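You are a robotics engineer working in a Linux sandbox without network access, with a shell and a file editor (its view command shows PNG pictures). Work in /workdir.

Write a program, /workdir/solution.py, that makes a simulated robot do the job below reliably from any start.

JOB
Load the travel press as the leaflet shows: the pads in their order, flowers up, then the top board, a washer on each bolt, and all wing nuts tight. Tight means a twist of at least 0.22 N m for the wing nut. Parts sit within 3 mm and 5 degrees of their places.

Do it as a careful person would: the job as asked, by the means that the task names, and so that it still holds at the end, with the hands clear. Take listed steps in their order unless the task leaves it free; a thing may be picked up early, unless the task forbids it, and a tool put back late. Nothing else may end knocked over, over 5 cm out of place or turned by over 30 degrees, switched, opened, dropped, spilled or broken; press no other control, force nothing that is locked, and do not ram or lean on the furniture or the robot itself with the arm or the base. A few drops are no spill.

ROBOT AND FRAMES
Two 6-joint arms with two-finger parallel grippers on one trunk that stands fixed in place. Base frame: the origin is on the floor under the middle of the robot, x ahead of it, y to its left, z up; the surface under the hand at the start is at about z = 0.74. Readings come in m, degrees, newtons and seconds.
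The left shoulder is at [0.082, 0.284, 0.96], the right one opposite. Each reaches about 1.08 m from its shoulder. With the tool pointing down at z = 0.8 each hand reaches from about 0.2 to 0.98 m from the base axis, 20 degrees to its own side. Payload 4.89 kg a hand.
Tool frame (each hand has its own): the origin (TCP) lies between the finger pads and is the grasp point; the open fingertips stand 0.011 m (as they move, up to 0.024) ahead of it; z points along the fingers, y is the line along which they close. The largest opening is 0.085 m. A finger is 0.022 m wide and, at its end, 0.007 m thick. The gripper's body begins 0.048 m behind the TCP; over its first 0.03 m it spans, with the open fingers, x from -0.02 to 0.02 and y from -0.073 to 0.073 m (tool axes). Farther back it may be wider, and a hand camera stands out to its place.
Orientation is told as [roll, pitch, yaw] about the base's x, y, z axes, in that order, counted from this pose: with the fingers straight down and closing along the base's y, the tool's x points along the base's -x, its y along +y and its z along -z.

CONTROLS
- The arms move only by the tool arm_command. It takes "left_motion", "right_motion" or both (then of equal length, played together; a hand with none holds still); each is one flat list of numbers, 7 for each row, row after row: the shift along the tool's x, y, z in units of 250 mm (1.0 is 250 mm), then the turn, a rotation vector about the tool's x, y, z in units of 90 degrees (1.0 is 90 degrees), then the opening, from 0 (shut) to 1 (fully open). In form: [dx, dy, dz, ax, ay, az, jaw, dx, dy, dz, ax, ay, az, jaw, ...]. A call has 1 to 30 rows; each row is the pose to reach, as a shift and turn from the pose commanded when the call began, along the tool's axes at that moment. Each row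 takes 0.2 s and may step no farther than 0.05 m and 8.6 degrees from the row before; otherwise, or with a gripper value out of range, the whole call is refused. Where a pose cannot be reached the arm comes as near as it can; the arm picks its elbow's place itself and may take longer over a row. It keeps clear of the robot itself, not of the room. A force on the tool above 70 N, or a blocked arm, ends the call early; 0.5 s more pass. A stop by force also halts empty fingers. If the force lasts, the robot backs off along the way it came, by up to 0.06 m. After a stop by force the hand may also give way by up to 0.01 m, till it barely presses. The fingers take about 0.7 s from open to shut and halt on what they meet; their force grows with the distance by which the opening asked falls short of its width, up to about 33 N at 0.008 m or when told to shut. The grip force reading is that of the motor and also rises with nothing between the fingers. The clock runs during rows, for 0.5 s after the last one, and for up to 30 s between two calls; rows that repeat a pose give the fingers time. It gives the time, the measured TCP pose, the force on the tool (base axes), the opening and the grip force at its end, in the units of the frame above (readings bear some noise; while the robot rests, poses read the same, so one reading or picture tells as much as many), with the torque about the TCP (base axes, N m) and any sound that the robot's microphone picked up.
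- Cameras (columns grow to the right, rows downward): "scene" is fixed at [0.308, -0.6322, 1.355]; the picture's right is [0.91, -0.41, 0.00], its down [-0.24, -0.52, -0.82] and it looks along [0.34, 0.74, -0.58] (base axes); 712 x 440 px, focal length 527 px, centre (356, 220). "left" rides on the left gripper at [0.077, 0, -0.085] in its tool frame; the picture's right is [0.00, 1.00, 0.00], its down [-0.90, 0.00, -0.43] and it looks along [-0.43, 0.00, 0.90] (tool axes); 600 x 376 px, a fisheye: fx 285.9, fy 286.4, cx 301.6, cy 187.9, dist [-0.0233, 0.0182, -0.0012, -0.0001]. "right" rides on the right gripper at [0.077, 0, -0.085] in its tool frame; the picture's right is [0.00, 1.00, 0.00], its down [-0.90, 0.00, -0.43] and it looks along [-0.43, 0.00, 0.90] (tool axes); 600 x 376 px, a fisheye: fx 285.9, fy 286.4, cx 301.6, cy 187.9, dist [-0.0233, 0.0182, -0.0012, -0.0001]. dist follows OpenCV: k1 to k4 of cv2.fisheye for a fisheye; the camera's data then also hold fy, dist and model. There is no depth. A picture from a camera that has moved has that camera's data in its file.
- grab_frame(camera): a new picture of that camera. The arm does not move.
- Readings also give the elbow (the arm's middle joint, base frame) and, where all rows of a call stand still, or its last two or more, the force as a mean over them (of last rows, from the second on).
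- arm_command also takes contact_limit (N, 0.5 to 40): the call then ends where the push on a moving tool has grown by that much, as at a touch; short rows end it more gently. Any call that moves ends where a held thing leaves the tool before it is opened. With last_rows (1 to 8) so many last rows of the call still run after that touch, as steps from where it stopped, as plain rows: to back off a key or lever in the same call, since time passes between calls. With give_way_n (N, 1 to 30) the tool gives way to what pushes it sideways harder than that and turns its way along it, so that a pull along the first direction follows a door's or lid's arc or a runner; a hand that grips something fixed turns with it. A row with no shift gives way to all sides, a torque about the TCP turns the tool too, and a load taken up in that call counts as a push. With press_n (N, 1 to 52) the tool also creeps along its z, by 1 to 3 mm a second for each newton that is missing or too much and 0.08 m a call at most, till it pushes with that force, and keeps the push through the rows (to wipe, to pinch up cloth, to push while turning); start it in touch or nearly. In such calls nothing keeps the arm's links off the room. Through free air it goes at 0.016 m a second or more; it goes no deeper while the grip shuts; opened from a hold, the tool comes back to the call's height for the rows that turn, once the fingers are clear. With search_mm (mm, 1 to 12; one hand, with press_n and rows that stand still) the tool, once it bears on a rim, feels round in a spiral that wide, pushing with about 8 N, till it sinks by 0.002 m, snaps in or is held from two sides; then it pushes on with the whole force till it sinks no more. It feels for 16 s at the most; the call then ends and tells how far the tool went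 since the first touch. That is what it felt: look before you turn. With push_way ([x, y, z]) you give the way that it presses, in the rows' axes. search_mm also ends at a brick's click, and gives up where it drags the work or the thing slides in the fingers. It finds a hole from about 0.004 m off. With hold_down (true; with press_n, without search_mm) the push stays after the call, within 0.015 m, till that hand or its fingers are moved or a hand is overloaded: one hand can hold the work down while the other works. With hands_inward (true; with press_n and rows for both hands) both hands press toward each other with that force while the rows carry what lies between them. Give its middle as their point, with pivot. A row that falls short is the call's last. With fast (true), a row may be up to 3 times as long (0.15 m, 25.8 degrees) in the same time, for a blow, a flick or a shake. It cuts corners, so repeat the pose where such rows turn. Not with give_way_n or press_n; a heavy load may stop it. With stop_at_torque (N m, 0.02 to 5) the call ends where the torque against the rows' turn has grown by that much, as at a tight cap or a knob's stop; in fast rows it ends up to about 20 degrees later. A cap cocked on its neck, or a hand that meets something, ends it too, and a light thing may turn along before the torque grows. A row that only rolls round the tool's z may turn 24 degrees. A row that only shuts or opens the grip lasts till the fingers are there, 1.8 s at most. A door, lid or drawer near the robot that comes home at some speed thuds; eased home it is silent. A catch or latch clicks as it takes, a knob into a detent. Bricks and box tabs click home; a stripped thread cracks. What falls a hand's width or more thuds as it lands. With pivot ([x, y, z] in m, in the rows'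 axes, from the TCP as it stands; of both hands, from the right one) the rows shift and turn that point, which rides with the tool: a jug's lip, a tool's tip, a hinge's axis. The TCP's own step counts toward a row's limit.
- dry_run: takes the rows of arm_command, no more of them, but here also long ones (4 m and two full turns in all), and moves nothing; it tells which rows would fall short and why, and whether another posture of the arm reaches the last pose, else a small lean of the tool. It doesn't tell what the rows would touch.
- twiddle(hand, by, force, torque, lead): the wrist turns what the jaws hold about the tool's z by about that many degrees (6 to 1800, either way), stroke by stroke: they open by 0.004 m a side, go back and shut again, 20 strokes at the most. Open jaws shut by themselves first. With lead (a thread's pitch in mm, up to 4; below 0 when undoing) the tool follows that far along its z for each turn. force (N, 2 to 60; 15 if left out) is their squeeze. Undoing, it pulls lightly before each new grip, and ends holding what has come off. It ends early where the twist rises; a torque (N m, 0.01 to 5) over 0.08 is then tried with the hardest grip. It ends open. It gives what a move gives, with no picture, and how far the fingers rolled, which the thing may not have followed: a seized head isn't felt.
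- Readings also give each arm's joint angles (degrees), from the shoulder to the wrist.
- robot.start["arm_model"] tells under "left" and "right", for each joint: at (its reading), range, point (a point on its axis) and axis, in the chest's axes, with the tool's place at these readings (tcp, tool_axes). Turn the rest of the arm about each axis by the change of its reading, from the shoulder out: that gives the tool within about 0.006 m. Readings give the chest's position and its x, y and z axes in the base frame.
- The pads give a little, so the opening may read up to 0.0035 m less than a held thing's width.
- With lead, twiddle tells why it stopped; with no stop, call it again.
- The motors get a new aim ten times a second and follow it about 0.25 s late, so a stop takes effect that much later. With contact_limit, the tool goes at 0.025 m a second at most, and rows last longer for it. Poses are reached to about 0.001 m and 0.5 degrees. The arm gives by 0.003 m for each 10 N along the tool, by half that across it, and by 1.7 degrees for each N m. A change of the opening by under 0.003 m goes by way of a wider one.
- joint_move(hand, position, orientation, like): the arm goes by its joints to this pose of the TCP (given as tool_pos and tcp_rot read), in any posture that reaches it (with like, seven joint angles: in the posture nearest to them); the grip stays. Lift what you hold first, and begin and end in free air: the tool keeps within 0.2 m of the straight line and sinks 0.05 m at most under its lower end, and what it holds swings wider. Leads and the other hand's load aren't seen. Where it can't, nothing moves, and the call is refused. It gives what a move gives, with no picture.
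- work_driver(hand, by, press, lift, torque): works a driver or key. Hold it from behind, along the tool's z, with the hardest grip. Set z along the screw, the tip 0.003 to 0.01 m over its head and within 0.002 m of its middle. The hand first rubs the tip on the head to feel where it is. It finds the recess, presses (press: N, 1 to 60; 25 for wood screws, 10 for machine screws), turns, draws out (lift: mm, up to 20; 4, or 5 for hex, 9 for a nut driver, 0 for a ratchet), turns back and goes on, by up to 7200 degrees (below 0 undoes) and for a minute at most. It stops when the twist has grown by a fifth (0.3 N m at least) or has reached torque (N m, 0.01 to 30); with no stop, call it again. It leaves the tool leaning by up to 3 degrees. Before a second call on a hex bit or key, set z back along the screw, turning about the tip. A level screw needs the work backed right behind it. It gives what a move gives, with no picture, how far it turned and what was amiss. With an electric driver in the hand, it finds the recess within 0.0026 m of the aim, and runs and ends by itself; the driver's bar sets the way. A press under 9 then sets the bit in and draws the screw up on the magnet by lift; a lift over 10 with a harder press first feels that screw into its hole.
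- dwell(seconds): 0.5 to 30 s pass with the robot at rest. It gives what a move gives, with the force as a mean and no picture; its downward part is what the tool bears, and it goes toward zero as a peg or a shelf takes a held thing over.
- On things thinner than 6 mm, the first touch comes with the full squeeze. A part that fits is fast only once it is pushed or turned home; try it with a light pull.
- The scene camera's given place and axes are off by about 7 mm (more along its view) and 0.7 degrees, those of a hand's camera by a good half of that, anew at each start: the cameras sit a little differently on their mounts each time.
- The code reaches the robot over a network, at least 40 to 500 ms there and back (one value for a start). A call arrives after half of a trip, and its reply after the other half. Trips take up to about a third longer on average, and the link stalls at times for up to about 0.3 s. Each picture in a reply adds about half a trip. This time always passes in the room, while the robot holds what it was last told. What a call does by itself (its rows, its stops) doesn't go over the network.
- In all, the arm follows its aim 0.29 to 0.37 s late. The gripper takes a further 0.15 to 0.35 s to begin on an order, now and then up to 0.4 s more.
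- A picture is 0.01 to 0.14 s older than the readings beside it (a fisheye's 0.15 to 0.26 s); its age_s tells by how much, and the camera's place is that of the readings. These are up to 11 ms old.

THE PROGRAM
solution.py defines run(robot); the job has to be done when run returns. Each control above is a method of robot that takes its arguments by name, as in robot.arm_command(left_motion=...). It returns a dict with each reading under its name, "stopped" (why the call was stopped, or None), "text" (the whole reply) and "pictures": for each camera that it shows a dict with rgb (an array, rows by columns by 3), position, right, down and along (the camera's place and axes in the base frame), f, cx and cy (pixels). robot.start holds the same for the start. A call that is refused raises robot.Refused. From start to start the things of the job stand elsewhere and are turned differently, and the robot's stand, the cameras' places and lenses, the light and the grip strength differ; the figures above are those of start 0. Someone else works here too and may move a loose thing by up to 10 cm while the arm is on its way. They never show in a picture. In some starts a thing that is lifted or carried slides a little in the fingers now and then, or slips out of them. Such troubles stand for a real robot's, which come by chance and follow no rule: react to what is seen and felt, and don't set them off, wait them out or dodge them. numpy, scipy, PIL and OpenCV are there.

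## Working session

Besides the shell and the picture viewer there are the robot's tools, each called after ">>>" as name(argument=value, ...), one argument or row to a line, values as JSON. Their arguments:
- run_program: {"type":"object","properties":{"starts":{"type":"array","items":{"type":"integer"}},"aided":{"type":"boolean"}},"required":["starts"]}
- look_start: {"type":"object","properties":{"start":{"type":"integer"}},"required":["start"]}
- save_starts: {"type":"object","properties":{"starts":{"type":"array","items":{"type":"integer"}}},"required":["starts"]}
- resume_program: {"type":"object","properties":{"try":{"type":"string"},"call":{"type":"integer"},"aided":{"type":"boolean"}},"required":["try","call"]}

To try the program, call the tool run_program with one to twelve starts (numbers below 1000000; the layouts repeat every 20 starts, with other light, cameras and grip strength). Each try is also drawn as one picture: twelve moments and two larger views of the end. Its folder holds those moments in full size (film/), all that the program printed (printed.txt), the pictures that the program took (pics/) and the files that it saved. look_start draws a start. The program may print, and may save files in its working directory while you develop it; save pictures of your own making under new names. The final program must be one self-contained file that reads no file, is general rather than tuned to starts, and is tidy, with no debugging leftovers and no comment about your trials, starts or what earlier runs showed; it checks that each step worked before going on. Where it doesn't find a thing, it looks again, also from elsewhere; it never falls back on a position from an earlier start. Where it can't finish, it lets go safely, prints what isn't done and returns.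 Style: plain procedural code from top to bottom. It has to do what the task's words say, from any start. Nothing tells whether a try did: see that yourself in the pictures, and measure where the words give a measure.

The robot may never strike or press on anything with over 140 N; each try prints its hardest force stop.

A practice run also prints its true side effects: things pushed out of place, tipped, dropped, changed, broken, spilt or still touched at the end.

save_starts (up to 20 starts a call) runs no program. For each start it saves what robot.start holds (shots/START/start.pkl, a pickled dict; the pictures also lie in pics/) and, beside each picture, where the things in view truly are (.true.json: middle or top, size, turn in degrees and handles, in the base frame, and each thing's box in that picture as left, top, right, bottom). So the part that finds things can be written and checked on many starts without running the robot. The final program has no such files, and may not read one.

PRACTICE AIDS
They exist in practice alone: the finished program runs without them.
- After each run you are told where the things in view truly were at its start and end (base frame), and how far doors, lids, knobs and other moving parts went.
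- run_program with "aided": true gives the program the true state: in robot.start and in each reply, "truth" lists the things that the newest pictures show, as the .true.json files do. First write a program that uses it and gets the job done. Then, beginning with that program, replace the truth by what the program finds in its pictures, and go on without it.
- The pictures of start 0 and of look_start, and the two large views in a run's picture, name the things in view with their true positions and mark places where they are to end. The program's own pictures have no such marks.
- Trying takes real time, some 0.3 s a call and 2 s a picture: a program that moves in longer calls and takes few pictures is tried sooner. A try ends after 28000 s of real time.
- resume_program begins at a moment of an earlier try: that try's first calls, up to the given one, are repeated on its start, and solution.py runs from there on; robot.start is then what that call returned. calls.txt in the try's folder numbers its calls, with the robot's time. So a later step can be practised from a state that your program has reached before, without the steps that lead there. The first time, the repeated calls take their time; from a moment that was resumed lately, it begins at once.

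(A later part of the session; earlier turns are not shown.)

```bash
cd /workdir && cat src/a_head.py src/b_move.py
```

```text
"""Load the travel press: five pads, the top board, four washers, four tight wing nuts.

Lengths are in metres and angles in degrees. A pose is (position, rotation matrix) in the
base frame; a place is (x, y, yaw) of a thing that lies flat.
"""
import itertools

import cv2
import numpy as np
from scipy.optimize import least_squares
from scipy.spatial.transform import Rotation

# The kit, and the order of the pads on its leaflet.
PAD_ORDER = ["green", "yellow", "pink", "blue", "white"]
MAT_HALF, MAT_THICK, RAIL_HALF = (0.16, 0.42), 0.009, 0.005
STAND_HALF, STAND_HEIGHT = 0.036, 0.024
PAD_HALF, PAD_SIDE, PAD_THICK = 0.062, 0.0385, 0.004
BOARD_HALF, BASE_THICK, TOP_THICK = 0.07, 0.015, 0.01
HANDLE_HALF, HANDLE_HEIGHT = (0.008, 0.031), 0.022
BOLT_SPAN, BOLT_RADIUS, BOLT_HEIGHT = 0.054, 0.004, 0.056
WASHER_RADIUS, WASHER_HOLE, WASHER_THICK, STRIP_HEIGHT = 0.012, 0.0042, 0.002, 0.008
WASHER_JAW = 2 * WASHER_RADIUS + 0.012
NUT_SPAN, NUT_HEIGHT, NUT_HOLE, PITCH = 0.039, 0.02, 0.0045, 0.00125
BOSS_RADIUS, BOSS_HEIGHT, WING_HALF = 0.0076, 0.009, 0.0019
BOSS_FLAT = 22  # the angle between the wings and a pair of flats on the nut's boss
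WING = np.array([(7, 1.5), (12, 4), (19.3, 12.5), (19.3, 17.5), (15.5, 20), (11, 18.5), (6.5, 9)]) / 1000
PRESS_HEIGHT = BASE_THICK + len(PAD_ORDER) * PAD_THICK + TOP_THICK
TIGHT = 0.36  # N m at the wrist: the 0.22 asked for, and a margin for the noise of its reading
CORNERS = [(1, 1), (-1, 1), (1, -1), (-1, -1)]

# The robot.
SIDE = {"left": 1, "right": -1}
OTHER = {"left": "right", "right": "left"}
TABLE_ABOUT = 0.74
UPPER_ARM, FOREARM = 0.425, 0.392
OPEN = 0.085
LENS = np.array([0.077, 0.0, -0.085])
DOWN = np.diag([-1.0, 1.0, -1.0])
UP = np.array([0.0, 0.0, 1.0])

rig = {}   # the robot and its newest readings
arms = {}  # for each hand: the commanded pose and opening, and its camera's correction
kit = {}   # where the things were last seen


class Mishap(Exception):
    """A step did not work."""


# ---------------------------------------------------------------- geometry

def turned(vector):
    return cv2.Rodrigues(np.radians(np.asarray(vector, float)))[0]


def rx(angle):
    return turned([angle, 0, 0])


def ry(angle):
    return turned([0, angle, 0])


def rz(angle):
    return turned([0, 0, angle])


def turn_of(rot):
    return Rotation.from_matrix(rot).as_rotvec(degrees=True)


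def wrap(angle, period=360):
    return (angle + period / 2) % period - period / 2


def length(vectors):
    return np.linalg.norm(vectors, axis=-1)


def unit(vectors):
    return vectors / (length(vectors)[..., None] + 1e-12)


def bearing(vector):
    return np.degrees(np.arctan2(vector[1], vector[0]))


def flat(place, height=0.0):
    """The pose of a place, at a height over the mat."""
    return np.array([place[0], place[1], kit["level"] + height]), rz(place[2])


def outer(pose, points):
    return pose[0] + np.asarray(points, float) @ pose[1].T


def inner(pose, points):
    return (np.asarray(points, float) - pose[0]) @ pose[1]


def chain(pose, within):
    return outer(pose, within[0]), pose[1] @ within[1]


def relative(pose, other):
    return inner(pose, other[0]), pose[1].T @ other[1]


def inverse(pose):
    return relative(pose, (np.zeros(3), np.eye(3)))


def raised(pose, by):
    return pose[0] + UP * by, pose[1]


def gap_between(pose, other):
    return length(pose[0] - other[0]) + 0.002 * length(turn_of(pose[1].T @ other[1]))


def tilt_of(rot):
    return np.degrees(np.arccos(np.clip(rot[2, 2], -1, 1)))


def polygon(corners, step=0.004):
    """Points along an anticlockwise outline, and its direction at each."""
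    corners = np.array([[x, y, 0.0] for x, y in corners])
    points, ways = [], []
    for a, b in zip(corners, np.roll(corners, -1, axis=0)):
        count = max(2, int(length(b - a) / step))
        points += [a + (b - a) * (i + 1) / (count + 1) for i in range(count)]
        ways += [unit(b - a)] * count
    return np.array(points), np.array(ways)


def oblong(x, y, step=0.004):
    return polygon([(x, -y), (x, y), (-x, y), (-x, -y)], step)


def circle(radius, count=36):
    angles = np.arange(count) * 2 * np.pi / count
    spokes = np.stack([np.cos(angles), np.sin(angles), 0 * angles], axis=1)
    return radius * spokes, np.cross(UP, spokes)


def pad_outline():
    a, b = PAD_HALF, PAD_SIDE
    return polygon([(a, -b), (a, b), (b, a), (-b, a), (-a, b), (-a, -b), (-b, -a), (b, -a)], 0.003)


def placed(pose, outline):
    return outer(pose, outline[0]), outline[1] @ pose[1].T


def joined(outlines):
    return tuple(np.concatenate(part) for part in zip(*outlines))


PAD_EDGE = pad_outline()
BOARD_EDGE = oblong(BOARD_HALF, BOARD_HALF, 0.0025)
WING_EDGE = polygon(WING, 0.0012)


# ---------------------------------------------------------------- the arms

def measured(hand):
    rot = Rotation.from_euler("xyz", rig[hand + "_tcp_rot"], degrees=True).as_matrix()
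    return np.array(rig[hand + "_tool_pos"], float), rot @ DOWN


def opening(hand):
    return rig[hand + "_opening"]


def tip(jaw):
    """How far the fingertips stand ahead of the TCP."""
    return float(np.interp(jaw, [0, 0.024, 0.04, 0.06, OPEN], [0.024, 0.024, 0.0227, 0.019, 0.011]))


def gripper_pieces(jaw):
    """Points on the fingers, their links, the palm and the camera, in the tool frame."""
    def piece(a, b, count):
        across = np.linspace(0, 1, 5)
        rings = np.linspace(a, b, count)
        return np.array([[x * (2 * u - 1), y0 + (y1 - y0) * v, z] for x, y0, y1, z in rings
                         for u in across for v in across if u in (0, 1) or v in (0, 1)])

    y, z = jaw / 2, tip(jaw)
    finger = [piece([0.011, y, y + 0.007, z], [0.011, y, y + 0.007, z - 0.007], 2),
              piece([0.011, y, y + 0.013, z - 0.007], [0.011, y, y + 0.013, z - 0.038], 7),
              piece([0.02, y + 0.002, y + 0.031, z - 0.04], [0.02, 0.005, 0.064 + 0.12 * jaw, z - 0.09], 9)]
    pieces = finger + [points * [1, -1, 1] for points in finger]
    pieces.append(np.concatenate([circle(0.04, 20)[0] - UP * back for back in np.linspace(0.078, 0.2, 8)]))
    pieces.append(piece([0.02, -0.018, 0.018, 0.01], [0.02, -0.018, 0.018, -0.035], 4) + LENS + [0.006, 0, 0])
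    return pieces


def shoulder(hand):
    return np.array([0.06, 0.42 * SIDE[hand], 0.0]) + rig["chest position"]


def posture(hand, pose):
    """The arm at a tool pose: its wrist's middle, the forearm's end, its heading, and if it gets there."""
    wrist = pose[0] - 0.242 * pose[1][:, 2]
    span = wrist - shoulder(hand)
    heading = bearing(span) + SIDE[hand] * np.degrees(np.arcsin(0.134 / max(length(span[:2]), 0.14)))
    across = rz(heading)[:, 1]
    link = np.cross(pose[1][:, 2], across)
    forearm = wrist - 0.1 * unit(link) + 0.127 * SIDE[hand] * across
    possible = (0.22 < length(forearm - shoulder(hand)) < 0.811 and length(link) > 0.3
                and pose[1][:, 0] @ unit(link) < np.cos(np.radians(12)))
    return wrist, forearm, heading, possible


def arm_points(hand, pose):
    """Middles of balls of about 0.06 m radius that cover an arm; the first four cover its hand."""
    wrist, forearm, heading, _ = posture(hand, pose)
    across, span = rz(heading)[:, 1], forearm - shoulder(hand)
    along = min(UPPER_ARM, (UPPER_ARM ** 2 - FOREARM ** 2 + span @ span) / (2 * length(span)))
    elbow = shoulder(hand) + unit(span) * along + np.cross(unit(span), across) * np.sqrt(UPPER_ARM ** 2 - along ** 2)
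    return np.concatenate([[outer(pose, LENS * [0.7, 1, 1])], np.linspace(outer(pose, [0, 0, -0.03]), wrist, 5),
                           np.linspace(wrist, forearm, 4), np.linspace(forearm, elbow, 8),
                           np.linspace(elbow, shoulder(hand), 8) - 0.135 * SIDE[hand] * across])


def reachable(hand, pose):
    wrist, _, _, possible = posture(hand, pose)
    return possible and length((wrist - shoulder(OTHER[hand]))[:2]) > 0.3


def hands_apart(hand, pose, other_pose=None):
    others = arm_points(OTHER[hand], other_pose or arms[OTHER[hand]]["pose"])
    return length(arm_points(hand, pose)[:, None] - others).min()


def call(control, **arguments):
    try:
        reply = getattr(rig["robot"], control)(**arguments)
    except rig["robot"].Refused as refusal:
        raise Mishap(f"{control} was refused: {refusal}")
    rig.update({key: value for key, value in reply.items() if key.startswith(("left_", "right_"))})
    return reply


def numbers_of(start, rows):
    return [float(value) for position, rot, jaw in rows
            for value in (*inner(start, position) / 0.25, *turn_of(start[1].T @ rot) / 90, jaw / OPEN)]


def rows_along(hand, way, step=0.045, turn=8.3):
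    """Rows through the (position, rotation, opening) points of a way; None keeps a value."""
    rows = [(*arms[hand]["pose"], arms[hand]["jaw"])]
    for point in way:
        last = rows[-1]
        position, rot, jaw = (old if new is None else new for old, new in zip(last, point))
        swing = turn_of(last[1].T @ rot)
        count = int(max(1, np.ceil(length(position - last[0]) / step), np.ceil(length(swing) / turn)))
        rows += [(last[0] + (position - last[0]) * share, last[1] @ turned(swing * share), jaw)
                 for share in np.arange(1, count + 1) / count]
    return rows[1:]


def holds(hand):
    """Whether the fingers stand as far apart as their load is wide."""
    return -0.003 < opening(hand) - arms[hand]["load"] < 0.006


def track(hand, rows, reply, pressed):
    """Follow the commanded pose through a call. A stop leaves it in doubt, which later readings mend."""
    arm, start, (position, rot) = arms[hand], arms[hand]["pose"], measured(hand)
    arm["pose"], arm["jaw"] = rows[-1][:2], rows[-1][2]
    if reply["stopped"] and "row's line" in reply["text"]:
        way, axis = unit(rows[-1][0] - start[0]), unit(turn_of(start[1].T @ rows[0][1]).round(6))
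        arm["pose"] = (start[0] + way * (way @ (position - start[0])),
                       start[1] @ turned(axis * (axis @ turn_of(start[1].T @ rot))))
        arm["doubt"] = arm["doubt"] + 0.3 * way ** 2
    elif reply["stopped"] or pressed or gap_between(arm["pose"], (position, rot)) > 0.01:
        arm["pose"], arm["doubt"] = (position, rot), np.ones(3)
    elif length(np.array(rig[hand + "_force"])) < 2.5 and length(rows[-1][0] - start[0]) > 0.002:
        share = arm["doubt"] / (arm["doubt"] + 2)
        arm["pose"] = arm["pose"][0] + share * (position - arm["pose"][0]), arm["pose"][1]
        arm["doubt"] = arm["doubt"] * (1 - share)


def play(hand, rows, **options):
    """Run rows, and tell whether the touch or the twist that was asked for ended them."""
    while rows:
        part, rows = rows[:30], rows[30:]
        reply = call("arm_command", **{hand + "_motion": numbers_of(arms[hand]["pose"], part)}, **options)
        track(hand, part, reply, "press_n" in options)
        stopped = reply["stopped"] or ""
        if arms[hand]["load"] and not holds(hand):
            arms[hand]["load"] = None
            raise Mishap("the part slipped out of the fingers")
        if "left the tool" in stopped:
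            done = np.argmin([gap_between(row, arms[hand]["pose"]) for row in part])
            rows = rows_along(hand, part[done:] + rows)
        elif "asked" in stopped:
            return True
        elif stopped:
            raise Mishap(stopped)
        elif "out of reach" in reply["text"] and not rows and gap_between(part[-1], measured(hand)) > 0.006:
            raise Mishap(f"the {hand} arm fell short")
    return False


def move(hand, position=None, rot=None, jaw=None, step=0.045, turn=8.3, **options):
    return play(hand, rows_along(hand, [(position, rot, jaw)], step, turn), **options)


def shift(hand, by, **options):
    return move(hand, arms[hand]["pose"][0] + by, **options)


def sink(hand, depth, step=0.002, limit=3):
    """Go down till something is touched, and tell whether it was."""
    return shift(hand, -UP * depth, step=step, contact_limit=limit)


def centre(hand, point, axes=(1, 1, 0)):
    """Take out the miss that the joints' friction leaves."""
    for _ in range(3):
        miss = (point - measured(hand)[0]) * axes
        if length(miss) > 0.001:
            shift(hand, 0.7 * miss)


def grasp(hand, width):
    """Shut the fingers on a part of a given width, or with None on whatever is there."""
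    move(hand, jaw=0.0)
    arms[hand].update({"load": width or max(opening(hand), 0.005), "way back": []})
    if not holds(hand):
        release(hand)
        raise Mishap("the fingers missed the part")


def release(hand, room=0.01):
    arms[hand]["load"] = None
    move(hand, jaw=min(OPEN, opening(hand) + room))


def lean_and_yaw(hand, pose):
    """A tool's rotation as a lean from straight down after a yaw that the last joint can give."""
    axis = np.cross(-UP, pose[1][:, 2])
    lean = unit(axis) * np.degrees(np.arctan2(length(axis), -pose[1][2, 2]))
    heading = posture(hand, pose)[2]
    return np.array([*lean, heading + wrap(bearing(-(turned(-lean) @ pose[1])[:, 0]) - heading)])


def way_to(hand, pose, jaw=None, height=0.135, bulge=0.0):
    """A way to a pose: up to a height over the mat, across in a line or a bow, and down with a slow end."""
    start = arms[hand]["pose"]
    ends = [np.array([*position[:2], max(position[2], kit["level"] + height)]) for position in (start[0], pose[0])]
    first, last = lean_and_yaw(hand, start), lean_and_yaw(hand, pose)
    count = int(max(length(ends[1] - ends[0]) / 0.044, length(last - first) / 8)) + 1
    way = [(ends[0], None, None)]
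    for share in np.arange(1, count + 1) / count:
        angles = first + (last - first) * share
        position, rot = ends[0] + (ends[1] - ends[0]) * share, turned(angles[:3]) @ rz(angles[3]) @ DOWN
        position += bulge * np.sin(np.pi * share) * unit(np.cross(UP, ends[1] - ends[0]))
        ahead = rz(posture(hand, (position, rot))[2])[:, 0]
        tries = (position - ahead * back for back in (0, 0.015, 0.03, -0.02, 0.05, -0.04, 0.08))
        way.append((next((spot for spot in tries if reachable(hand, (spot, rot))), position), rot, jaw))
    return way + [(pose[0] + UP * 0.004, None, None), (pose[0] + UP * 0.001, None, None), (*pose, None)]


def allowed(hand, way):
    """Whether the robot itself finds every point of a way in reach, once an idle other hand has made room."""
    rows = rows_along(hand, way, step=0.3, turn=45)
    rows = [rows[int(i)] for i in np.linspace(0, len(rows) - 1, min(len(rows), 30))]
    motion = {hand + "_motion": numbers_of(arms[hand]["pose"], rows)}
    try:
        text = call("dry_run", **motion)["text"]
    except Mishap:
        return False
    if "other arm" in text and make_room(hand, rows, 0.25):
        text = call("dry_run", **motion)["text"]
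    return "short" not in text


def rest_pose(hand):
    return np.array([0.46, 0.52 * SIDE[hand], kit["level"] + 0.25]), DOWN


def busy(hand):
    return bool(arms[hand]["load"] or arms[hand]["bracing"])


def steer(hand, pose, jaw=None, height=0.135):
    """Go to a pose, by a detour if the other arm is in the way."""
    def rows_by(more, bulge):
        return rows_along(hand, way_to(hand, pose, jaw, height + more, bulge), 0.03 if arms[hand]["load"] else 0.045)

    def room(rows):
        return min(0.12, *(hands_apart(hand, row[:2]) for row in rows))

    rows, at_start = rows_by(0, 0), room([arms[hand]["pose"]])
    if room(rows) < at_start - 0.003:
        detours = itertools.starmap(rows_by, itertools.product((0, 0.12, 0.24), (0, 0.08, -0.08, 0.16, -0.16)))
        rows = max([rows] + [each for each in detours if all(reachable(hand, row) for row in each)],
                   key=lambda each: round(room(each), 2))
    if room(rows) < min(0.1, at_start - 0.005):
        raise Mishap(f"the {OTHER[hand]} arm is in the way")
    play(hand, rows)


def make_room(hand, poses, needed=0.17):
    """Send the other hand aside if it is idle and near any of these poses; tells whether it went."""
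    def room(pose):
        return min(needed, min(hands_apart(hand, each[:2], pose) for each in poses))

    other = OTHER[hand]
    aside = rest_pose(other)[0] + np.array([(0, 0, 0), (6, 10, 0), (16, 6, 0), (12, 20, 0), (26, 16, 0)]) * [-0.01, 0.01 * SIDE[other], 0]
    pose = max([arms[other]["pose"]] + [(spot, DOWN) for spot in aside if gaps_to_room(spot) > 0.08], key=room)
    if busy(other) or gap_between(pose, arms[other]["pose"]) < 0.02:
        return False
    steer(other, pose)
    return True


def travel(hand, pose, jaw=None, height=0.135):
    make_room(hand, rows_along(hand, way_to(hand, pose, jaw, height)))
    steer(hand, pose, jaw, height)
```

```bash
cd /workdir && cat src/c_cam.py src/d_find.py
```

```text
# ---------------------------------------------------------------- pictures

def make_view(picture, hand=None):
    """A picture with its camera's data and a mask of what the own fingers leave free."""
    view = dict(picture, hand=hand, image=np.asarray(picture["rgb"], np.float32))
    view["given"] = (np.array(picture["position"], float),
                     np.array([picture["right"], picture["down"], picture["along"]], float).T)
    view["pose"] = view["given"]
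    view["free"] = np.ones(view["image"].shape[:2], np.float32)
    if hand:
        view["given"] = chain(measured(hand), (LENS, ry(-25.5) @ rz(90)))
        correct(view, arms[hand]["lens"])
        rows, columns = np.indices(view["free"].shape)
        view["free"][np.hypot(columns - view["cx"], rows - view["cy"]) > 1.02 * view["f"]] = 0
        for each in SIDE:
            for piece in gripper_pieces(opening(each))[:6 if each == hand else None]:
                points = outer(measured(each), piece)
                if inner(view["pose"], points)[:, 2].min() > 0:
                    cv2.fillConvexPoly(view["free"], cv2.convexHull(project(view, points).astype(np.int32)), 0)
    return view


def correct(view, lens):
    view["pose"] = outer(view["given"], lens[:3]), view["given"][1] @ turned(lens[3:6])


def project(view, points):
    local = inner(view["pose"], points)
    focal = np.array([view["f"], view.get("fy", view["f"])])
    if view.get("model") == "fisheye":
        off = length(local[..., :2]) + 1e-12
        angle = np.arctan2(off, local[..., 2])
        scale = angle * np.polyval([*view["dist"][::-1], 1], angle ** 2) / off
    else:
        scale = 1 / np.maximum(local[..., 2], 1e-3)
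    return local[..., :2] * scale[..., None] * focal + [view["cx"], view["cy"]]


def sample(image, pixels):
    pixels = np.asarray(pixels, np.float32)
    values = cv2.remap(image, pixels.reshape(len(pixels), -1, 2), None, cv2.INTER_LINEAR)
    return values.reshape(pixels.shape[:-1] + image.shape[2:])


def plan(view, pose, half, step, image=None):
    """The picture laid flat on a plane: values, what is seen, and each cell's point."""
    xs, ys = (np.arange(-round(h / step), round(h / step) + 1) * step for h in half)
    points = outer(pose, np.stack([*np.meshgrid(xs, ys), np.zeros((len(ys), len(xs)))], axis=-1))
    pixels = project(view, points)
    return sample(view["image"] if image is None else image, pixels), sample(view["free"], pixels) > 0.99, points


def brightness(image):
    return image @ np.float32([0.6, 0.25, 0.15])


def greenness(image):
    return (image[..., 1] - image[..., 0]) / (image[..., 1] + image[..., 0] + 10)


def is_mat(image):
    return (greenness(image) > 0.06) & (image[..., 1] > 1.03 * image[..., 2]) & (image[..., 1] > 20)


def find_edges(view, image, outline, reach):
    """The strongest step across an outline within reach pixels; in a grey image, a step down outward."""
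    points, ways = outline
    pixels = project(view, points)
    along = unit(project(view, points + 0.0005 * ways) - pixels)
    normals = np.stack([-along[:, 1], along[:, 0]], axis=1)
    shifts = np.arange(-reach - 1.5, reach + 1.6, 0.5)
    lines = pixels[:, None] + shifts[:, None] * normals[:, None]
    profile = sum(sample(image, lines + k * along[:, None]) for k in (-0.8, 0, 0.8)) / 3
    steps = profile[:, :-4] - profile[:, 4:]
    steps = length(steps) if steps.ndim == 3 else steps
    shifts = shifts[2:-2]
    best = 1 + np.argmax((steps * (1 - 0.3 * (shifts / reach) ** 2))[:, 1:-1], axis=1)
    before, peak, after = (steps[np.arange(len(best)), best + k] for k in (-1, 0, 1))
    shift = shifts[best] + np.clip(0.25 * (after - before) / np.maximum(2 * peak - before - after, 1e-6), -0.5, 0.5)
    seen = sample(view["free"], lines).min(axis=1) > 0.99
    clear = seen & (peak > 8) & (peak >= before) & (peak >= after)
    return pixels + shift[:, None] * normals, normals, clear, seen


def fit(views, images, model, guess, doubt, reaches=(6, 3, 2)):
    """Adjust numbers till the outline model(numbers, view) lies on edges in the images.

    Gives the numbers and the share of the visible outline that lies on an edge.
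    """
    guess, doubt = np.array(guess, float), np.array(doubt, float)
    change = np.zeros(len(guess))
    for reach in reaches:
        found = [find_edges(view, image, model(guess + change * doubt, view), reach)
                 for view, image in zip(views, images)]
        pixels, normals, clear, seen = joined(found)

        def gaps(change):
            drawn = [project(view, model(guess + change * doubt, view)[0]) for view in views]
            return np.concatenate([((np.concatenate(drawn) - pixels) * normals).sum(axis=1)[clear], 0.3 * change])

        change = least_squares(gaps, change, loss="soft_l1", f_scale=0.3, max_nfev=15).x
        change = least_squares(gaps, change, loss="cauchy", f_scale=0.25 * reach, max_nfev=15).x
    good = (np.abs(gaps(change)[:clear.sum()]) < 1.0).sum()
    return guess + change * doubt, good / max(seen.sum(), 0.4 * len(seen))


def slopes(view, pose, half, step, image=None):
    """The slopes of a picture laid flat, as complex numbers, and each cell's point."""
    values, seen, points = plan(view, pose, half, step, image)
    slope = (cv2.Sobel(values, -1, 1, 0) + 1j * cv2.Sobel(values, -1, 0, 1)) / 8
    slope[cv2.erode(seen.astype(np.uint8), np.ones((3, 3))) == 0] = 0
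    return slope, points


def correlate(field, cells, weights):
    """For each cell of a complex field, how well the cells round it agree with weights."""
    cells = np.round(cells).astype(int)
    size = np.abs(cells).max()
    kernel = np.zeros((2 * size + 1, 2 * size + 1), np.complex64)
    np.add.at(kernel, (cells[:, 1] + size, cells[:, 0] + size), weights / np.abs(weights).sum())
    return sum(cv2.filter2D(np.float32(part(field)), -1, np.float32(part(kernel)), borderType=cv2.BORDER_CONSTANT)
               for part in (np.real, np.imag))


def peaks(scores, count, apart):
    """The best cells of a stack of score maps, as (score, map's number, cell)."""
    best, found = np.max(scores, axis=0).astype(np.float32), []
    for _ in range(count):
        cell = np.unravel_index(np.argmax(best), best.shape)
        found.append((float(best[cell]), int(np.argmax([score[cell] for score in scores])), cell))
        cv2.circle(best, (int(cell[1]), int(cell[0])), int(apart), -1e9, -1)
    return found


# ---------------------------------------------------------------- finding things in pictures

def find_mat(views, step=0.005):
    """The place of the green mat, its x away from the robot, and the share of it that shows."""
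    evidence = 0
    for view in views:
        values, seen, points = plan(view, flat((0.65, 0, 0)), (0.65, 1.0), step)
        grey = np.ptp(values, axis=-1) < 0.12 * values.max(axis=-1)
        evidence = evidence + seen * (is_mat(values) - 0.15 * grey - 0.02)
    evidence, yaws, scores = np.float32(np.clip(evidence, -0.2, 1)), np.arange(-90, 90, 1.5), []
    size = int(length(MAT_HALF) / step) + 1
    for yaw in yaws:
        corners = cv2.boxPoints(((size, size), tuple(2 * half / step for half in MAT_HALF), yaw))
        kernel = cv2.fillConvexPoly(np.zeros((2 * size + 1,) * 2, np.float32), np.int32(np.round(corners)), 1)
        scores.append(cv2.filter2D(evidence, -1, kernel / kernel.sum(), borderType=cv2.BORDER_CONSTANT))
    share, which, cell = peaks(scores, 1, 1)[0]
    away = bearing(points[cell])
    return np.array([*points[cell][:2], away + wrap(yaws[which] - away, 180)]), share


def find_sheets(view, outline, plane, half, count, step=0.002):
    """Places on a plane where the outline of a pad or a board encloses a bright patch, as (score, place)."""
    slope, points = slopes(view, plane, (half + 0.1,) * 2, step, brightness(view["image"]))
    yaws, scores = np.arange(-45, 45, 2.5) + kit["mat"][2], []
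    for yaw in yaws:
        spots, ways = placed((np.zeros(3), rz(yaw)), outline)
        scores.append(correlate(slope / (np.abs(slope) + 5), spots[:, :2] / step, 1j * ways[:, 0] - ways[:, 1]))
        scores[-1][np.abs(points - plane[0]).max(axis=-1) > half] = -1
    return [(score, np.array([*points[cell][:2], yaws[which]])) for score, which, cell in peaks(scores, count, 0.06 / step)]


def sheet_name(view, face, pad):
    """Which pad or board has its face at a pose, told by its print, since glare can bleach its ground."""
    values, seen, points = plan(view, face, (0.058, 0.058), 0.002)
    radius = length(points - face[0])
    rim, middle = seen & (radius > 0.053) & (radius < 0.066), seen & (radius < 0.045)
    if rim.sum() < 100 or middle.sum() < 600:
        return None
    ground = np.median(values[rim], axis=0) + 1
    values = np.where(seen[..., None], values + 1, ground)
    dots, blots = (1 - (values / cv2.morphologyEx(values, cv2.MORPH_CLOSE, np.ones((size, size))))[middle] for size in (7, 21))
    marks = np.argsort(blots[:, 1])[-len(blots) // 8:]
    red, green, blue = values[middle][marks].mean(axis=0)
    darkness, redness = min(blots[marks, 1].mean(), 1 - green / ground[1]), 3 * (red - green) / (red + green + blue)
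    if not pad:
        return "top" if darkness > 0.28 else "base"
    if darkness > 0.25 and redness < -0.06:
        return "green"
    if darkness > 0.35 and redness > 0.17:
        return "yellow" if ground[2] < 0.94 * ground[1] else "blue"
    return "pink" if (dots[:, 2] - dots[:, 0] > 0.3).sum() > 3 else "white"


def sheet_edges(name, place, height, eye):
    """The top edges of a pad or board that stand against the ground as seen from an eye, in its own axes."""
    points, ways = PAD_EDGE if name in PAD_ORDER else BOARD_EDGE
    away = ((inner(flat(place, height), eye) - points) * np.cross(ways, UP)).sum(axis=1) < 0
    return points[away] - UP * (0 if name in PAD_ORDER else 0.001), ways[away]


def widened(view, outline, blur):
    """An outline as blur and glare widen it."""
    points, ways = outline
    return points + np.cross(ways, UP) * blur * length(points - view["pose"][0])[:, None], ways


def see_sheet(view, name, about, height, half, cover=None):
    """The place of a pad or board whose top is at a height, and how well it shows; or None.

    A cover is the name and the height of a pad that leaves only the board's corners bare.
    """
    for score, place in find_sheets(view, PAD_EDGE if name in PAD_ORDER else BOARD_EDGE, flat((*about[:2], 0), height), half, 6):
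        shown, shown_height = cover or (name, height)
        if score > (0.25 if cover else 0.42) and sheet_name(view, flat(place, shown_height), shown in PAD_ORDER) == shown:
            place[2] = about[2] + wrap(place[2] - about[2], 90)
            points, ways = sheet_edges(name, place, height, view["pose"][0])
            bare = np.abs(points[:, :2]).min(axis=1) >= (PAD_SIDE + 0.008 if cover else 0)
            numbers, share = fit([view], [brightness(view["image"])],
                                 lambda n, view: widened(view, placed(flat(n, height), (points[bare], ways[bare])), n[3]),
                                 [*place, 0.001], [0.003, 0.003, 2, 0.001])
            if share > (0.55 if cover or name in kit["laid"] else 0.76):
                return numbers[:3], score
    return None


def by_handle(view, face):
    """The top board's pose such that its dark handle lies along its y."""
    def shade(pose):
        values, _, _ = plan(view, chain(pose, (UP * HANDLE_HEIGHT, np.eye(3))), (0.004, 0.026), 0.002)
        return np.median(brightness(values))
    return min(face, (face[0], face[1] @ rz(90)), key=shade)


def round_edges(toward, radius, hole, height):
    """The edges of a ring or a pin on the z axis that show in a direction."""
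    rim, ways = circle(radius, int(radius * 5000) + 8)
    near, far = (height, 0) if toward[2] > 0 else (0, height)
    edges = [(rim + UP * near, ways)]
    if hole:
        edges.append((rim[::2] * hole / radius + UP * near, ways[::2]))
    if height * length(toward[:2]) > 0.002:
        edges.append((rim[rim @ toward > 0] + UP * far, ways[rim @ toward > 0]))
        line = np.linspace(0.1, 0.9, 7)[:, None] * UP * height
        edges += [(line + side * radius * unit(np.cross(UP, toward)), line * 0 + UP) for side in (1, -1)]
    return joined(edges)


def washer_edges(toward):
    points, ways = round_edges(toward, WASHER_RADIUS, WASHER_HOLE, WASHER_THICK)
    return points - UP * WASHER_THICK / 2, ways


def nut_edges(toward):
    """The edges of a wing nut that show in a direction; its wings lie along y, its middle at the origin."""
    edges = [round_edges(toward, BOSS_RADIUS, NUT_HOLE, BOSS_HEIGHT)]
    outward = np.cross(WING_EDGE[1], UP)
    for side, face in CORNERS:
        axes = np.array([[0, side, 0], [0, 0, 1], [0, 0, 0]])
        shows = (face * toward[0] > 0) | (outward @ axes @ toward > 0.3)
        edges.append((WING_EDGE[0][shows] @ axes + [face * WING_HALF, 0, 0], WING_EDGE[1][shows] @ axes))
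        edges.append((WING[3:6] @ axes[:2] + [face * WING_HALF / 2, 0, 0], np.tile([1.0, 0, 0], (3, 1))))
    points, ways = joined(edges)
    rays = points[:, None] + np.arange(0.001, 0.04, 0.001)[:, None] * toward
    radius = length(rays[..., :2])
    in_boss = (radius < BOSS_RADIUS - 2e-4) & (radius > NUT_HOLE + 2e-4) & (np.abs(rays[..., 2] / BOSS_HEIGHT - 0.5) < 0.48)
    profile = np.stack([np.abs(rays[..., 1]), rays[..., 2], 0 * radius], axis=-1)
    in_wing = (profile @ outward.T - (WING_EDGE[0] * outward).sum(axis=1)).max(axis=-1) < -2e-4
    shows = ~(in_boss | in_wing & (np.abs(rays[..., 0]) < WING_HALF - 2e-4)).any(axis=1) & (np.abs(ways @ toward) < 0.9)
    return points[shows] - UP * NUT_HEIGHT / 2, ways[shows]


def match_shape(views, shape, rots, about, half, step=0.0007, count=1):
    """Poses, level with a point and round it, at which a metal part's edges show best, as (score, pose)."""
    scores = 0
    for view in views:
        slope, points = slopes(view, (about, np.eye(3)), (half + max(0.03, 34 * step),) * 2, step)
        grain = (slope ** 2).sum(axis=-1)
        grain /= np.abs(grain) + 40
        toward, maps = unit(view["pose"][0] - about), []
        for rot in rots:
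            spots, ways = (part - part[:, 2:] * toward / toward[2] for part in placed((0, rot), shape(toward @ rot)))
            ways = unit(ways)
            maps.append(correlate(grain, spots[:, :2] / step, (1j * ways[:, 0] - ways[:, 1]) ** 2))
        scores = scores + np.array(maps) / len(views)
    scores[:, np.abs(points - about).max(axis=-1) > half] = -1
    return [(score, (points[cell], rots[which])) for score, which, cell in peaks(scores, count, 0.015 / step)]


def fit_shape(views, shape, pose, doubt, reaches=(3, 2, 1.5)):
    """Lay a metal part's edges on those in the pictures; the doubt is told in the part's own axes."""
    edges = {id(view): shape(unit(inner(pose, view["pose"][0]))) for view in views}

    def moved(numbers):
        return outer(pose, numbers[:3]), pose[1] @ turned(numbers[3:])

    numbers, share = fit(views, [view["image"] for view in views], lambda n, view: placed(moved(n), edges[id(view)]),
                         np.zeros(6), doubt, reaches)
    return moved(numbers), share


def see_shape(views, shape, about, guesses):
    """How well a loose part shows near a point, and its pose; each guess is some rotations and a height."""
    def refined(pose):
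        pose = fit_shape(views, shape, pose, [0.002] * 3 + [6] * 3)[0]
        return match_shape(views, shape, [pose[1]], pose[0], 1e-4)[0]

    found = [match_shape(views, shape, rots, flat([*about[:2], 0], height)[0], 0.018)[0] for rots, height in guesses]
    return max((refined(pose) for _, pose in sorted(found, key=lambda each: -each[0])[:3]), key=lambda each: each[0])


def see_fallen(views, name, about):
    """The pose of the face of a pad or the top board that lies or leans within 4 cm of a point; or None."""
    def edges(toward):
        return PAD_EDGE if name in PAD_ORDER else BOARD_EDGE

    leans = [np.eye(3)] + [turned(rz(way)[:, 0] * tilt) for way in range(0, 360, 45) for tilt in (12, 24, 36)]
    rots = [rz(kit["mat"][2]) @ lean @ rz(yaw) for lean in leans for yaw in range(-42, 45, 6)]
    found = [match_shape(views, edges, rots, flat([*about[:2], 0], height)[0], 0.04, 0.003)[0] for height in (0.012, 0.028, 0.044, 0.06)]
    found = [fit_shape(views, edges, pose, [0.004] * 3 + [6] * 3, (6, 4, 3, 2)) for score, pose in found if score > 0.4
             and any(sheet_name(view, pose, name in PAD_ORDER) == name for view in views)]
    face, share = max(found, key=lambda each: each[1], default=(None, 0))
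    log("fallen", name, brief(about), share)
    return face if share > 0.6 else None


def see_nut(views, about):
    standing = [rz(yaw) for yaw in range(0, 180, 4)]
    leaning = [rz(yaw) @ lean for yaw in range(0, 360, 10) for lean in (rx(20), rx(42), ry(25), ry(48))]
    lying = [rz(yaw) @ ry(92) @ rz(roll) for yaw in range(0, 360, 10) for roll in (-17, 17)]
    toppled = [rz(yaw) @ ry(118) for yaw in range(0, 360, 8)]
    ways = [(standing, NUT_HEIGHT / 2), (leaning, 0.0125), (lying, 0.0072), (toppled, 0.006)]
    return see_shape(views, nut_edges, about, [(rots, floor + height) for floor in floors(about) for rots, height in ways])


def metal_spots(view, count=14, step=0.0015):
    """Points on the table or the mat where something small, grey and jagged shows."""
    under = flat([*view["pose"][0][:2], 0], 0.004)
    half = 0.8 * (view["pose"][0][2] - under[0][2])
    slope, points = slopes(view, under, (half, half), step, view["image"].min(axis=-1))
    values, _, _ = plan(view, under, (half, half), step)
    gaudy = (np.ptp(values, axis=-1) > 0.25 * values.max(axis=-1)) & (values[..., 0] > values[..., 1])
    grain = slope ** 2 / (np.abs(slope) ** 2 + 60) * (cv2.dilate(np.uint8(gaudy), np.ones((5, 5))) == 0)
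    size, real, imaginary = (cv2.GaussianBlur(np.float32(part(grain)), (0, 0), 0.008 / step)
                             for part in (np.abs, np.real, np.imag))
    jagged = (size - np.hypot(real, imaginary)) * cv2.resize(np.float32(free_ground(view, points[::4, ::4])), size.shape)
    return [(score, points[cell]) for score, _, cell in peaks([jagged], count, 0.028 / step) if score > 0.02]


def see_washer(views, about):
    level = [([np.eye(3)], floor + WASHER_THICK / 2) for floor in floors(about) + [STRIP_HEIGHT]]
    leaning = [([rz(yaw) @ ry(28) for yaw in range(0, 360, 30)], floor + 0.0065) for floor in floors(about)]
    return see_shape(views, washer_edges, about, level + leaning)


def rings(view, about, half, count=1):
    """Where a washer's rim shows, level with a point and round it, as (score, middle)."""
    found = match_shape([view], lambda toward: circle(WASHER_RADIUS + 0.0002, 60), [np.eye(3)], about, half, 0.0008, count)
    return [(score, pose[0]) for score, pose in found]


def bolt_edges(toward):
    """The edges of a bolt's tapered end that show in a direction, with its top at the origin."""
    edges = [circle(0.003, 16)]
    if length(toward[:2]) > 0.2:
        line = np.linspace(-0.002, -0.009, 10)[:, None] * UP
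        edges += [(line + side * (0.0033 - 0.04 * line[:, 2:]) * unit(np.cross(UP, toward)), line * 0 + UP) for side in (1, -1)]
    return joined(edges)
```

```bash
cd /workdir && cat src/e_room.py src/f_survey.py
```

```text
# ---------------------------------------------------------------- room to move and to look

def bolt_top(corner):
    return outer(flat(kit["press"], BOLT_HEIGHT), [BOLT_SPAN * corner[0], BOLT_SPAN * corner[1], 0])


def blocks():
    """What stands on the mat, as (name, place, half sizes, lowest, highest)."""
    yaw, press = kit["mat"][2], kit["press"]
    rail = outer(flat(kit["mat"]), [MAT_HALF[0] - RAIL_HALF, 0, 0])
    found = [("rail", (*rail[:2], yaw), (RAIL_HALF, MAT_HALF[1]), -1, STAND_HEIGHT),
             ("press", press, (BOARD_HALF,) * 2, -1, kit["stack"])]
    found += [("bolt", (*bolt_top(corner)[:2], press[2]), (BOLT_RADIUS,) * 2, -1, BOLT_HEIGHT) for corner in CORNERS]
    found += [("stand", place, (STAND_HALF,) * 2, -1, STAND_HEIGHT) for place in kit["stands"].values()]
    found += [("strip", (*spot[:2], yaw), (0.017, 0.006), -1, STRIP_HEIGHT) for spot in kit["strips"]]
    found += [("washer", (*spot[:2], yaw), (WASHER_RADIUS,) * 2, -1, 0.01) for spot in kit["washers"]]
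    found += [("nut", (*spot[:2], yaw), (0.015, 0.015), -1, ground(spot) + NUT_HEIGHT) for spot in kit["nuts"]]
    for name, (place, height) in kit["sheets"].items():
        found.append((name, place, (BOARD_HALF if name == "top" else PAD_HALF,) * 2, -1, height))
        if name == "top":
            found.append(("handle", place, HANDLE_HALF, height, height + HANDLE_HEIGHT))
    return found


def off_mat(points):
    """How far outside the mat points lie."""
    return (np.abs(inner(flat(kit["mat"]), points)[..., :2]) - MAT_HALF).max(axis=-1)


def ground(points):
    return np.where(off_mat(points) < 0.002, 0, -MAT_THICK)


def floors(point, reach=0.02):
    """The heights of the surfaces on which a small part near a point may lie."""
    point = flat([*point[:2], 0])[0]
    tops = [high for name, place, half, _, high in blocks() if name in ("press", "stand")
            and (np.abs(inner(flat(place), point)[:2]) - half).max() < reach]
    return tops + [0.0] * bool(off_mat(point) < reach) + [-MAT_THICK] * bool(off_mat(point) > -reach)


def gaps_to_room(points):
    """How far points are from the leaflet that leans back behind the mat, and from the furniture beyond its far corners."""
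    x, y, z = np.moveaxis(inner(flat(kit["mat"]), points), -1, 0)
    return np.minimum(MAT_HALF[0] + 0.065 + 0.45 * z - x, np.maximum(MAT_HALF[0] + 0.02 - x, MAT_HALF[1] + 0.2 - np.abs(y)))


def gaps_to_things(points, but=()):
    """How far points are from the things on the mat and round it."""
    gaps = gaps_to_room(points)
    for name, place, half, low, high in blocks():
        if name not in but:
            middle = flat(place, (low + high) / 2)
            gaps = np.minimum(gaps, (np.abs(inner(middle, points)) - [*half, (high - low) / 2]).max(axis=-1))
    return gaps


def free_ground(view, points):
    """Where points lie near the mat with no known thing on them or in the way of the camera."""
    rays = unit(view["pose"][0] - points)
    hidden = [gaps_to_things(points + rays * way, ("strip",)) < 0.003 for way in np.arange(0, 0.08, 0.008)]
    return ~np.any(hidden, axis=0) & (off_mat(points) < 0.14) & (gaps_to_room(points) > 0.05)


def clearance(hand, pose, jaw, but=()):
    """The least gap between an arm and the things; below zero if it is out of reach or in the mat or the table."""
    if not reachable(hand, pose):
        return -1.0
    fingers, balls = outer(pose, np.concatenate(gripper_pieces(jaw))), arm_points(hand, pose)[4:12]
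    points = np.concatenate([fingers, balls])
    radius = 0.06 * (np.arange(len(points)) >= len(fingers))
    if (points[:, 2] - radius < kit["level"] + ground(points)).any():
        return -1.0
    return (gaps_to_things(points, but) - radius).min()


def hands_for(point):
    """Both hands, the nearer one first."""
    return sorted(SIDE, key=lambda hand: -SIDE[hand] * inner(flat(kit["mat"]), [*point[:2], 0])[1])


def camera_poses(hand, spot, height, facing, lean, avoid):
    """Tool poses that bring a hand's camera to a height over a spot, the handiest first."""
    others = list(avoid) + [arms[OTHER[hand]]["pose"]] * busy(OTHER[hand])
    for more, turn in sorted(itertools.product((0, 20, 35), range(-160, 181, 20)), key=lambda c: 4 * c[0] + abs(c[1])):
        rot = rz(facing + turn) @ ry(max(lean, more)) @ DOWN
        pose = flat([*spot[:2], 0], height)[0] - rot @ LENS, rot
        if clearance(hand, pose, OPEN) > 0.015 and all(hands_apart(hand, pose, other) > 0.15 for other in others):
            yield pose


def picture(hand):
    call("dwell", seconds=0.5)
    return make_view(call("grab_frame", camera=hand)["pictures"][hand], hand)


def look(hands, spot, height, facing=None, lean=0, avoid=()):
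    """A picture from a height over a spot, by the first of the hands that gets there; or None."""
    for hand in hands:
        now = bearing(-arms[hand]["pose"][1][:, 0])
        for pose in itertools.islice(camera_poses(hand, spot, height, now if facing is None else facing, lean, avoid), 6):
            jaw = None if arms[hand]["load"] else OPEN
            if allowed(hand, way_to(hand, pose, jaw)):
                travel(hand, pose, jaw)
                return picture(hand)
    return None


def look_near(hands, spot, height, **options):
    """Like look, but from farther aside and higher up if need be."""
    view = look(hands, spot, height, **options)
    for back, turn in itertools.product((0.04, 0.08, 0.13, 0.2), (0, 70, -70)):
        facing = bearing(spot[:2] - shoulder(hands[0])[:2]) - SIDE[hands[0]] * turn
        view = view or look(hands, spot[:2] - rz(facing)[:2, 0] * back, height + 0.4 * back, **dict(options, facing=facing))
    if not view:
        raise Mishap("no camera gets near enough")
    return view


def look_down(place):
    """A picture of a pad or a board from right above."""
    hands = hands_for(place)
    return look_near(hands, place, 0.25, facing=-SIDE[hands[0]] * 20, lean=15)


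def look_round(spot, height):
    """Three pictures of a spot from different places."""
    views = [look_near(hands_for(spot), spot, height + 0.01, facing=kit["mat"][2], lean=10)]
    hand, eye = views[0]["hand"], views[0]["pose"][0]
    facing = bearing(-arms[hand]["pose"][1][:, 0])
    return views + [look_near([hand], eye + rz(facing) @ [-1, side, 0] * 0.37 * height, height, facing=facing, lean=10)
                    for side in (1, -1)]


# ---------------------------------------------------------------- taking stock

def locate_mat():
    views = [make_view(call("grab_frame", camera="scene")["pictures"]["scene"])]
    views += [make_view(shot, name) for name, shot in rig["robot"].start["pictures"].items() if name in SIDE]
    for hand, y in (("right", -0.1), ("left", 0.3), ("right", -0.45), (None, None)):
        kit["mat"], share = find_mat(views)
        if share > 0.3:
            kit["press"] = kit["mat"].copy()
            return
        if hand:
            travel(hand, (np.array([0.5, y, kit["level"] + 0.34]), DOWN), OPEN)
            views.append(picture(hand))
    raise Mishap("the mat is not in sight")


def overview(x, y, height=0.34, turn=0, hands=None):
    spot = outer(flat(kit["mat"]), [x, y, 0])
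    return look_near(hands or hands_for(spot), spot, height, facing=kit["mat"][2] + turn, lean=15)


def best_sighting(views, name, heights):
    """The place and the height at which a pad or board shows best in any of the pictures; or None."""
    found = [(seen[1], seen[0], height) for view in views for height in heights
             for seen in [see_sheet(view, name, [*view["pose"][0][:2], kit["mat"][2]], height, 0.25)] if seen]
    return max(found, key=lambda each: each[0])[1:] if found else None


def calibrate(hand, views, sheets):
    """Find how the camera sits on the hand, such that the sheets lie in one place in all its pictures."""
    edges = {(id(view), name): sheet_edges(name, *sheets[name], view["pose"][0]) for view in views for name in sheets
             if length(sheets[name][0][:2] - view["pose"][0][:2]) < 1.1 * (view["pose"][0][2] - kit["level"])}

    def model(numbers, view):
        correct(view, numbers)
        return joined([widened(view, placed(flat(place, sheets[name][1]), edges[id(view), name]), numbers[6])
                       for name, place in zip(sheets, numbers[7:].reshape(-1, 3)) if (id(view), name) in edges])

    guess = np.concatenate([arms[hand]["lens"], [0.001]] + [place for place, _ in sheets.values()])
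    doubt = [0.005] * 3 + [0.5] * 3 + [0.003] + [0.01, 0.01, 3] * len(sheets)
    numbers, share = fit(views, [brightness(view["image"]) for view in views], model, guess, doubt, (14, 9, 5, 3, 2))
    if share < 0.6:
        raise Mishap(f"the pictures of the {hand} camera do not agree")
    arms[hand]["lens"] = numbers[:6]
    for view in views:
        correct(view, numbers)
    sheets.update({name: (place, sheets[name][1]) for name, place in zip(sheets, numbers[7:].reshape(-1, 3))})


def note_metal(views):
    """Note where loose washers and nuts seem to lie, the clearest first."""
    def clearest(found, least, taken):
        spots = []
        for score, spot in sorted(found, key=lambda each: -each[0]):
            if score > least and off_mat(spot) < 0.14 and all(length((spot - other)[:2]) > 0.022 for other in spots + taken):
                spots.append(spot)
        return spots

    def rims(view, height):
        under = flat([*view["pose"][0][:2], 0], height)[0]
        return rings(view, under, 0.7 * (view["pose"][0][2] - under[2]), 10)

    kit.update(washers=[], nuts=[])
    low = [(score, spot) for view in views for height in (STRIP_HEIGHT + 0.001, -0.002) for score, spot in rims(view, height)
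           if free_ground(view, spot)]
    high = [(score, spot) for view in views if "top" in kit["laid"] for score, spot in rims(view, PRESS_HEIGHT)
            if kit["stack"] in floors(spot, 0)]
    washers = clearest(low + high, 0.63, [bolt_top(corner) for corner in kit["washered"]])
    kit.update(washers=washers, nuts=clearest([each for view in views for each in metal_spots(view)], 0.33, washers))


def survey():
    """Find the parts and calibrate both hand cameras on them."""
    kit.update(sheets={}, stands={}, strips=[], washers=[], nuts=[], stack=BASE_THICK, laid=[], washered=[], snug=[], tried=[])
    locate_mat()
    views = []
    for hand in sorted(SIDE, key=lambda hand: -abs(measured(hand)[0][1] - kit["mat"][1])):
        side = SIDE[hand]
        for x, y, height in ((-0.08, 0.36, 0.34), (0.05, 0.3, 0.32), (-0.08, 0.16, 0.33), (0.06, 0.1, 0.32), (-0.02, 0.06, 0.2)):
            views.append(overview(x, side * y, height, 0, [hand]))
        for turn in (-75, 75):
            views.append(overview(-0.02, side * 0.08, 0.24, side * turn - kit["mat"][2], [hand]))
    heights = dict({name: [STAND_HEIGHT + PAD_THICK, PAD_THICK] for name in PAD_ORDER}, base=[BASE_THICK], top=[TOP_THICK])
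    wide = [view for view in views if view["pose"][0][2] > kit["level"] + 0.3]
    sheets = {name: best_sighting(wide, name, heights[name][:1]) or best_sighting(views, name, heights[name])
              for name in heights}
    if not all(sheets.values()):
        raise Mishap("not in sight: " + ", ".join(name for name in sheets if not sheets[name]))
    for hand in SIDE:
        calibrate(hand, [view for view in views if view["hand"] == hand], sheets)
    rim = tuple(part[oblong(*MAT_HALF, 0.01)[0][:, 0] < 0.14] for part in oblong(*MAT_HALF, 0.01))
    kit["mat"], _ = fit(wide, [400 * greenness(view["image"]) for view in wide], lambda n, view: placed(flat(n), rim),
                        find_mat(wide)[0], [0.01, 0.01, 1], (10, 5, 3))
    kit["press"], kit["sheets"] = sheets.pop("base")[0], sheets
    kit["stands"] = {name: place for name, (place, height) in sheets.items() if height > STAND_HEIGHT}
    note_metal(wide)
    kit["strips"] = list(kit["washers"])


def see_bolts(view, place):
    """The place of the bolts that stand out of the top board, told by their washers where they have one."""
    edges = []
    for corner in CORNERS:
        end = np.array([*np.multiply(corner, BOLT_SPAN), BOLT_HEIGHT])
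        if corner in kit["washered"]:
            edges.append(placed((end + UP * (PRESS_HEIGHT + 0.001 - BOLT_HEIGHT), np.eye(3)), circle(WASHER_RADIUS, 60)))
        else:
            edges.append(placed((end, np.eye(3)), bolt_edges(unit(inner(flat(place), view["pose"][0]) - end))))
    numbers, share = fit([view], [view["image"]], lambda n, view: placed(flat(n, n[3]), joined(edges)),
                         [*place, 0], [0.001, 0.001, 0.6, 0.001], (3, 2, 1.5))
    return numbers[:3] if share > 0.4 else place


def see_press(view):
    """Note the place of the press, if it shows with the layer on top that it should have by now."""
    name = (["base"] + kit["laid"])[-1]
    if name in PAD_ORDER:
        seen = see_sheet(view, "base", kit["press"], BASE_THICK, 0.12, (name, kit["stack"]))
    else:
        seen = see_sheet(view, name, kit["press"], kit["stack"], 0.12)
    if seen:
        kit["press"] = see_bolts(view, seen[0]) if name == "top" else seen[0]
    return bool(seen)


def locate_press(hands, avoid=(), height=0.25, facing=None):
    """Look at the press from right above, and give that picture."""
    facing = -SIDE[hands[0]] * 60 if facing is None else facing
    for more in (0, 0.08, 0, 0.03):
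        before = kit["press"]
        view = look_near(hands, before, height + more, facing=facing, lean=14, avoid=avoid)
        if see_press(view) and length(kit["press"][:2] - before[:2]) < 0.02:
            return view
    raise Mishap("the press does not look as it should")


def search_sheet(name):
    """The pose of a pad or the top board that has fallen anywhere on the mat, and a picture of it."""
    mat = flat(kit["mat"])
    last = inner(mat, [*kit["sheets"][name][0][:2], kit["level"]])
    for y in sorted(np.arange(-3, 4) * 0.21 + last[1], key=lambda y: abs(y - 0.9 * last[1])):
        if abs(y) < MAT_HALF[1] + 0.05:
            views = look_round(outer(mat, [0, y, 0]), 0.3)
            spots = [np.array([x, y + aside, 0]) for x in np.arange(-0.175, 0.15, 0.07) for aside in (0, 0.07, -0.07)]
            for spot in sorted(spots, key=lambda spot: length(spot - last)):
                face = see_fallen(views, name, outer(mat, spot))
                if face:
                    highest = face[0][2] - kit["level"] + BOARD_HALF * length(face[1][:2, 2])
                    kit["sheets"][name] = np.array([*face[0][:2], bearing(face[1][:, 0])]), highest
                    return face, views[1]
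    raise Mishap("it is not in sight")


def locate_sheet(name):
    """The pose of the face of a loose pad or the top board, from right above or else by a search."""
    for _ in range(2):
        before = kit["sheets"][name][0]
        view = look_down(before)
        found = best_sighting([view], name, [TOP_THICK] if name == "top" else [STAND_HEIGHT + PAD_THICK, PAD_THICK])
        kit["sheets"][name] = found or kit["sheets"][name]
        if length(kit["sheets"][name][0][:2] - before[:2]) < 0.03:
            break
    face, view = (flat(*found), view) if found else search_sheet(name)
    return by_handle(view, face) if name == "top" else face
```

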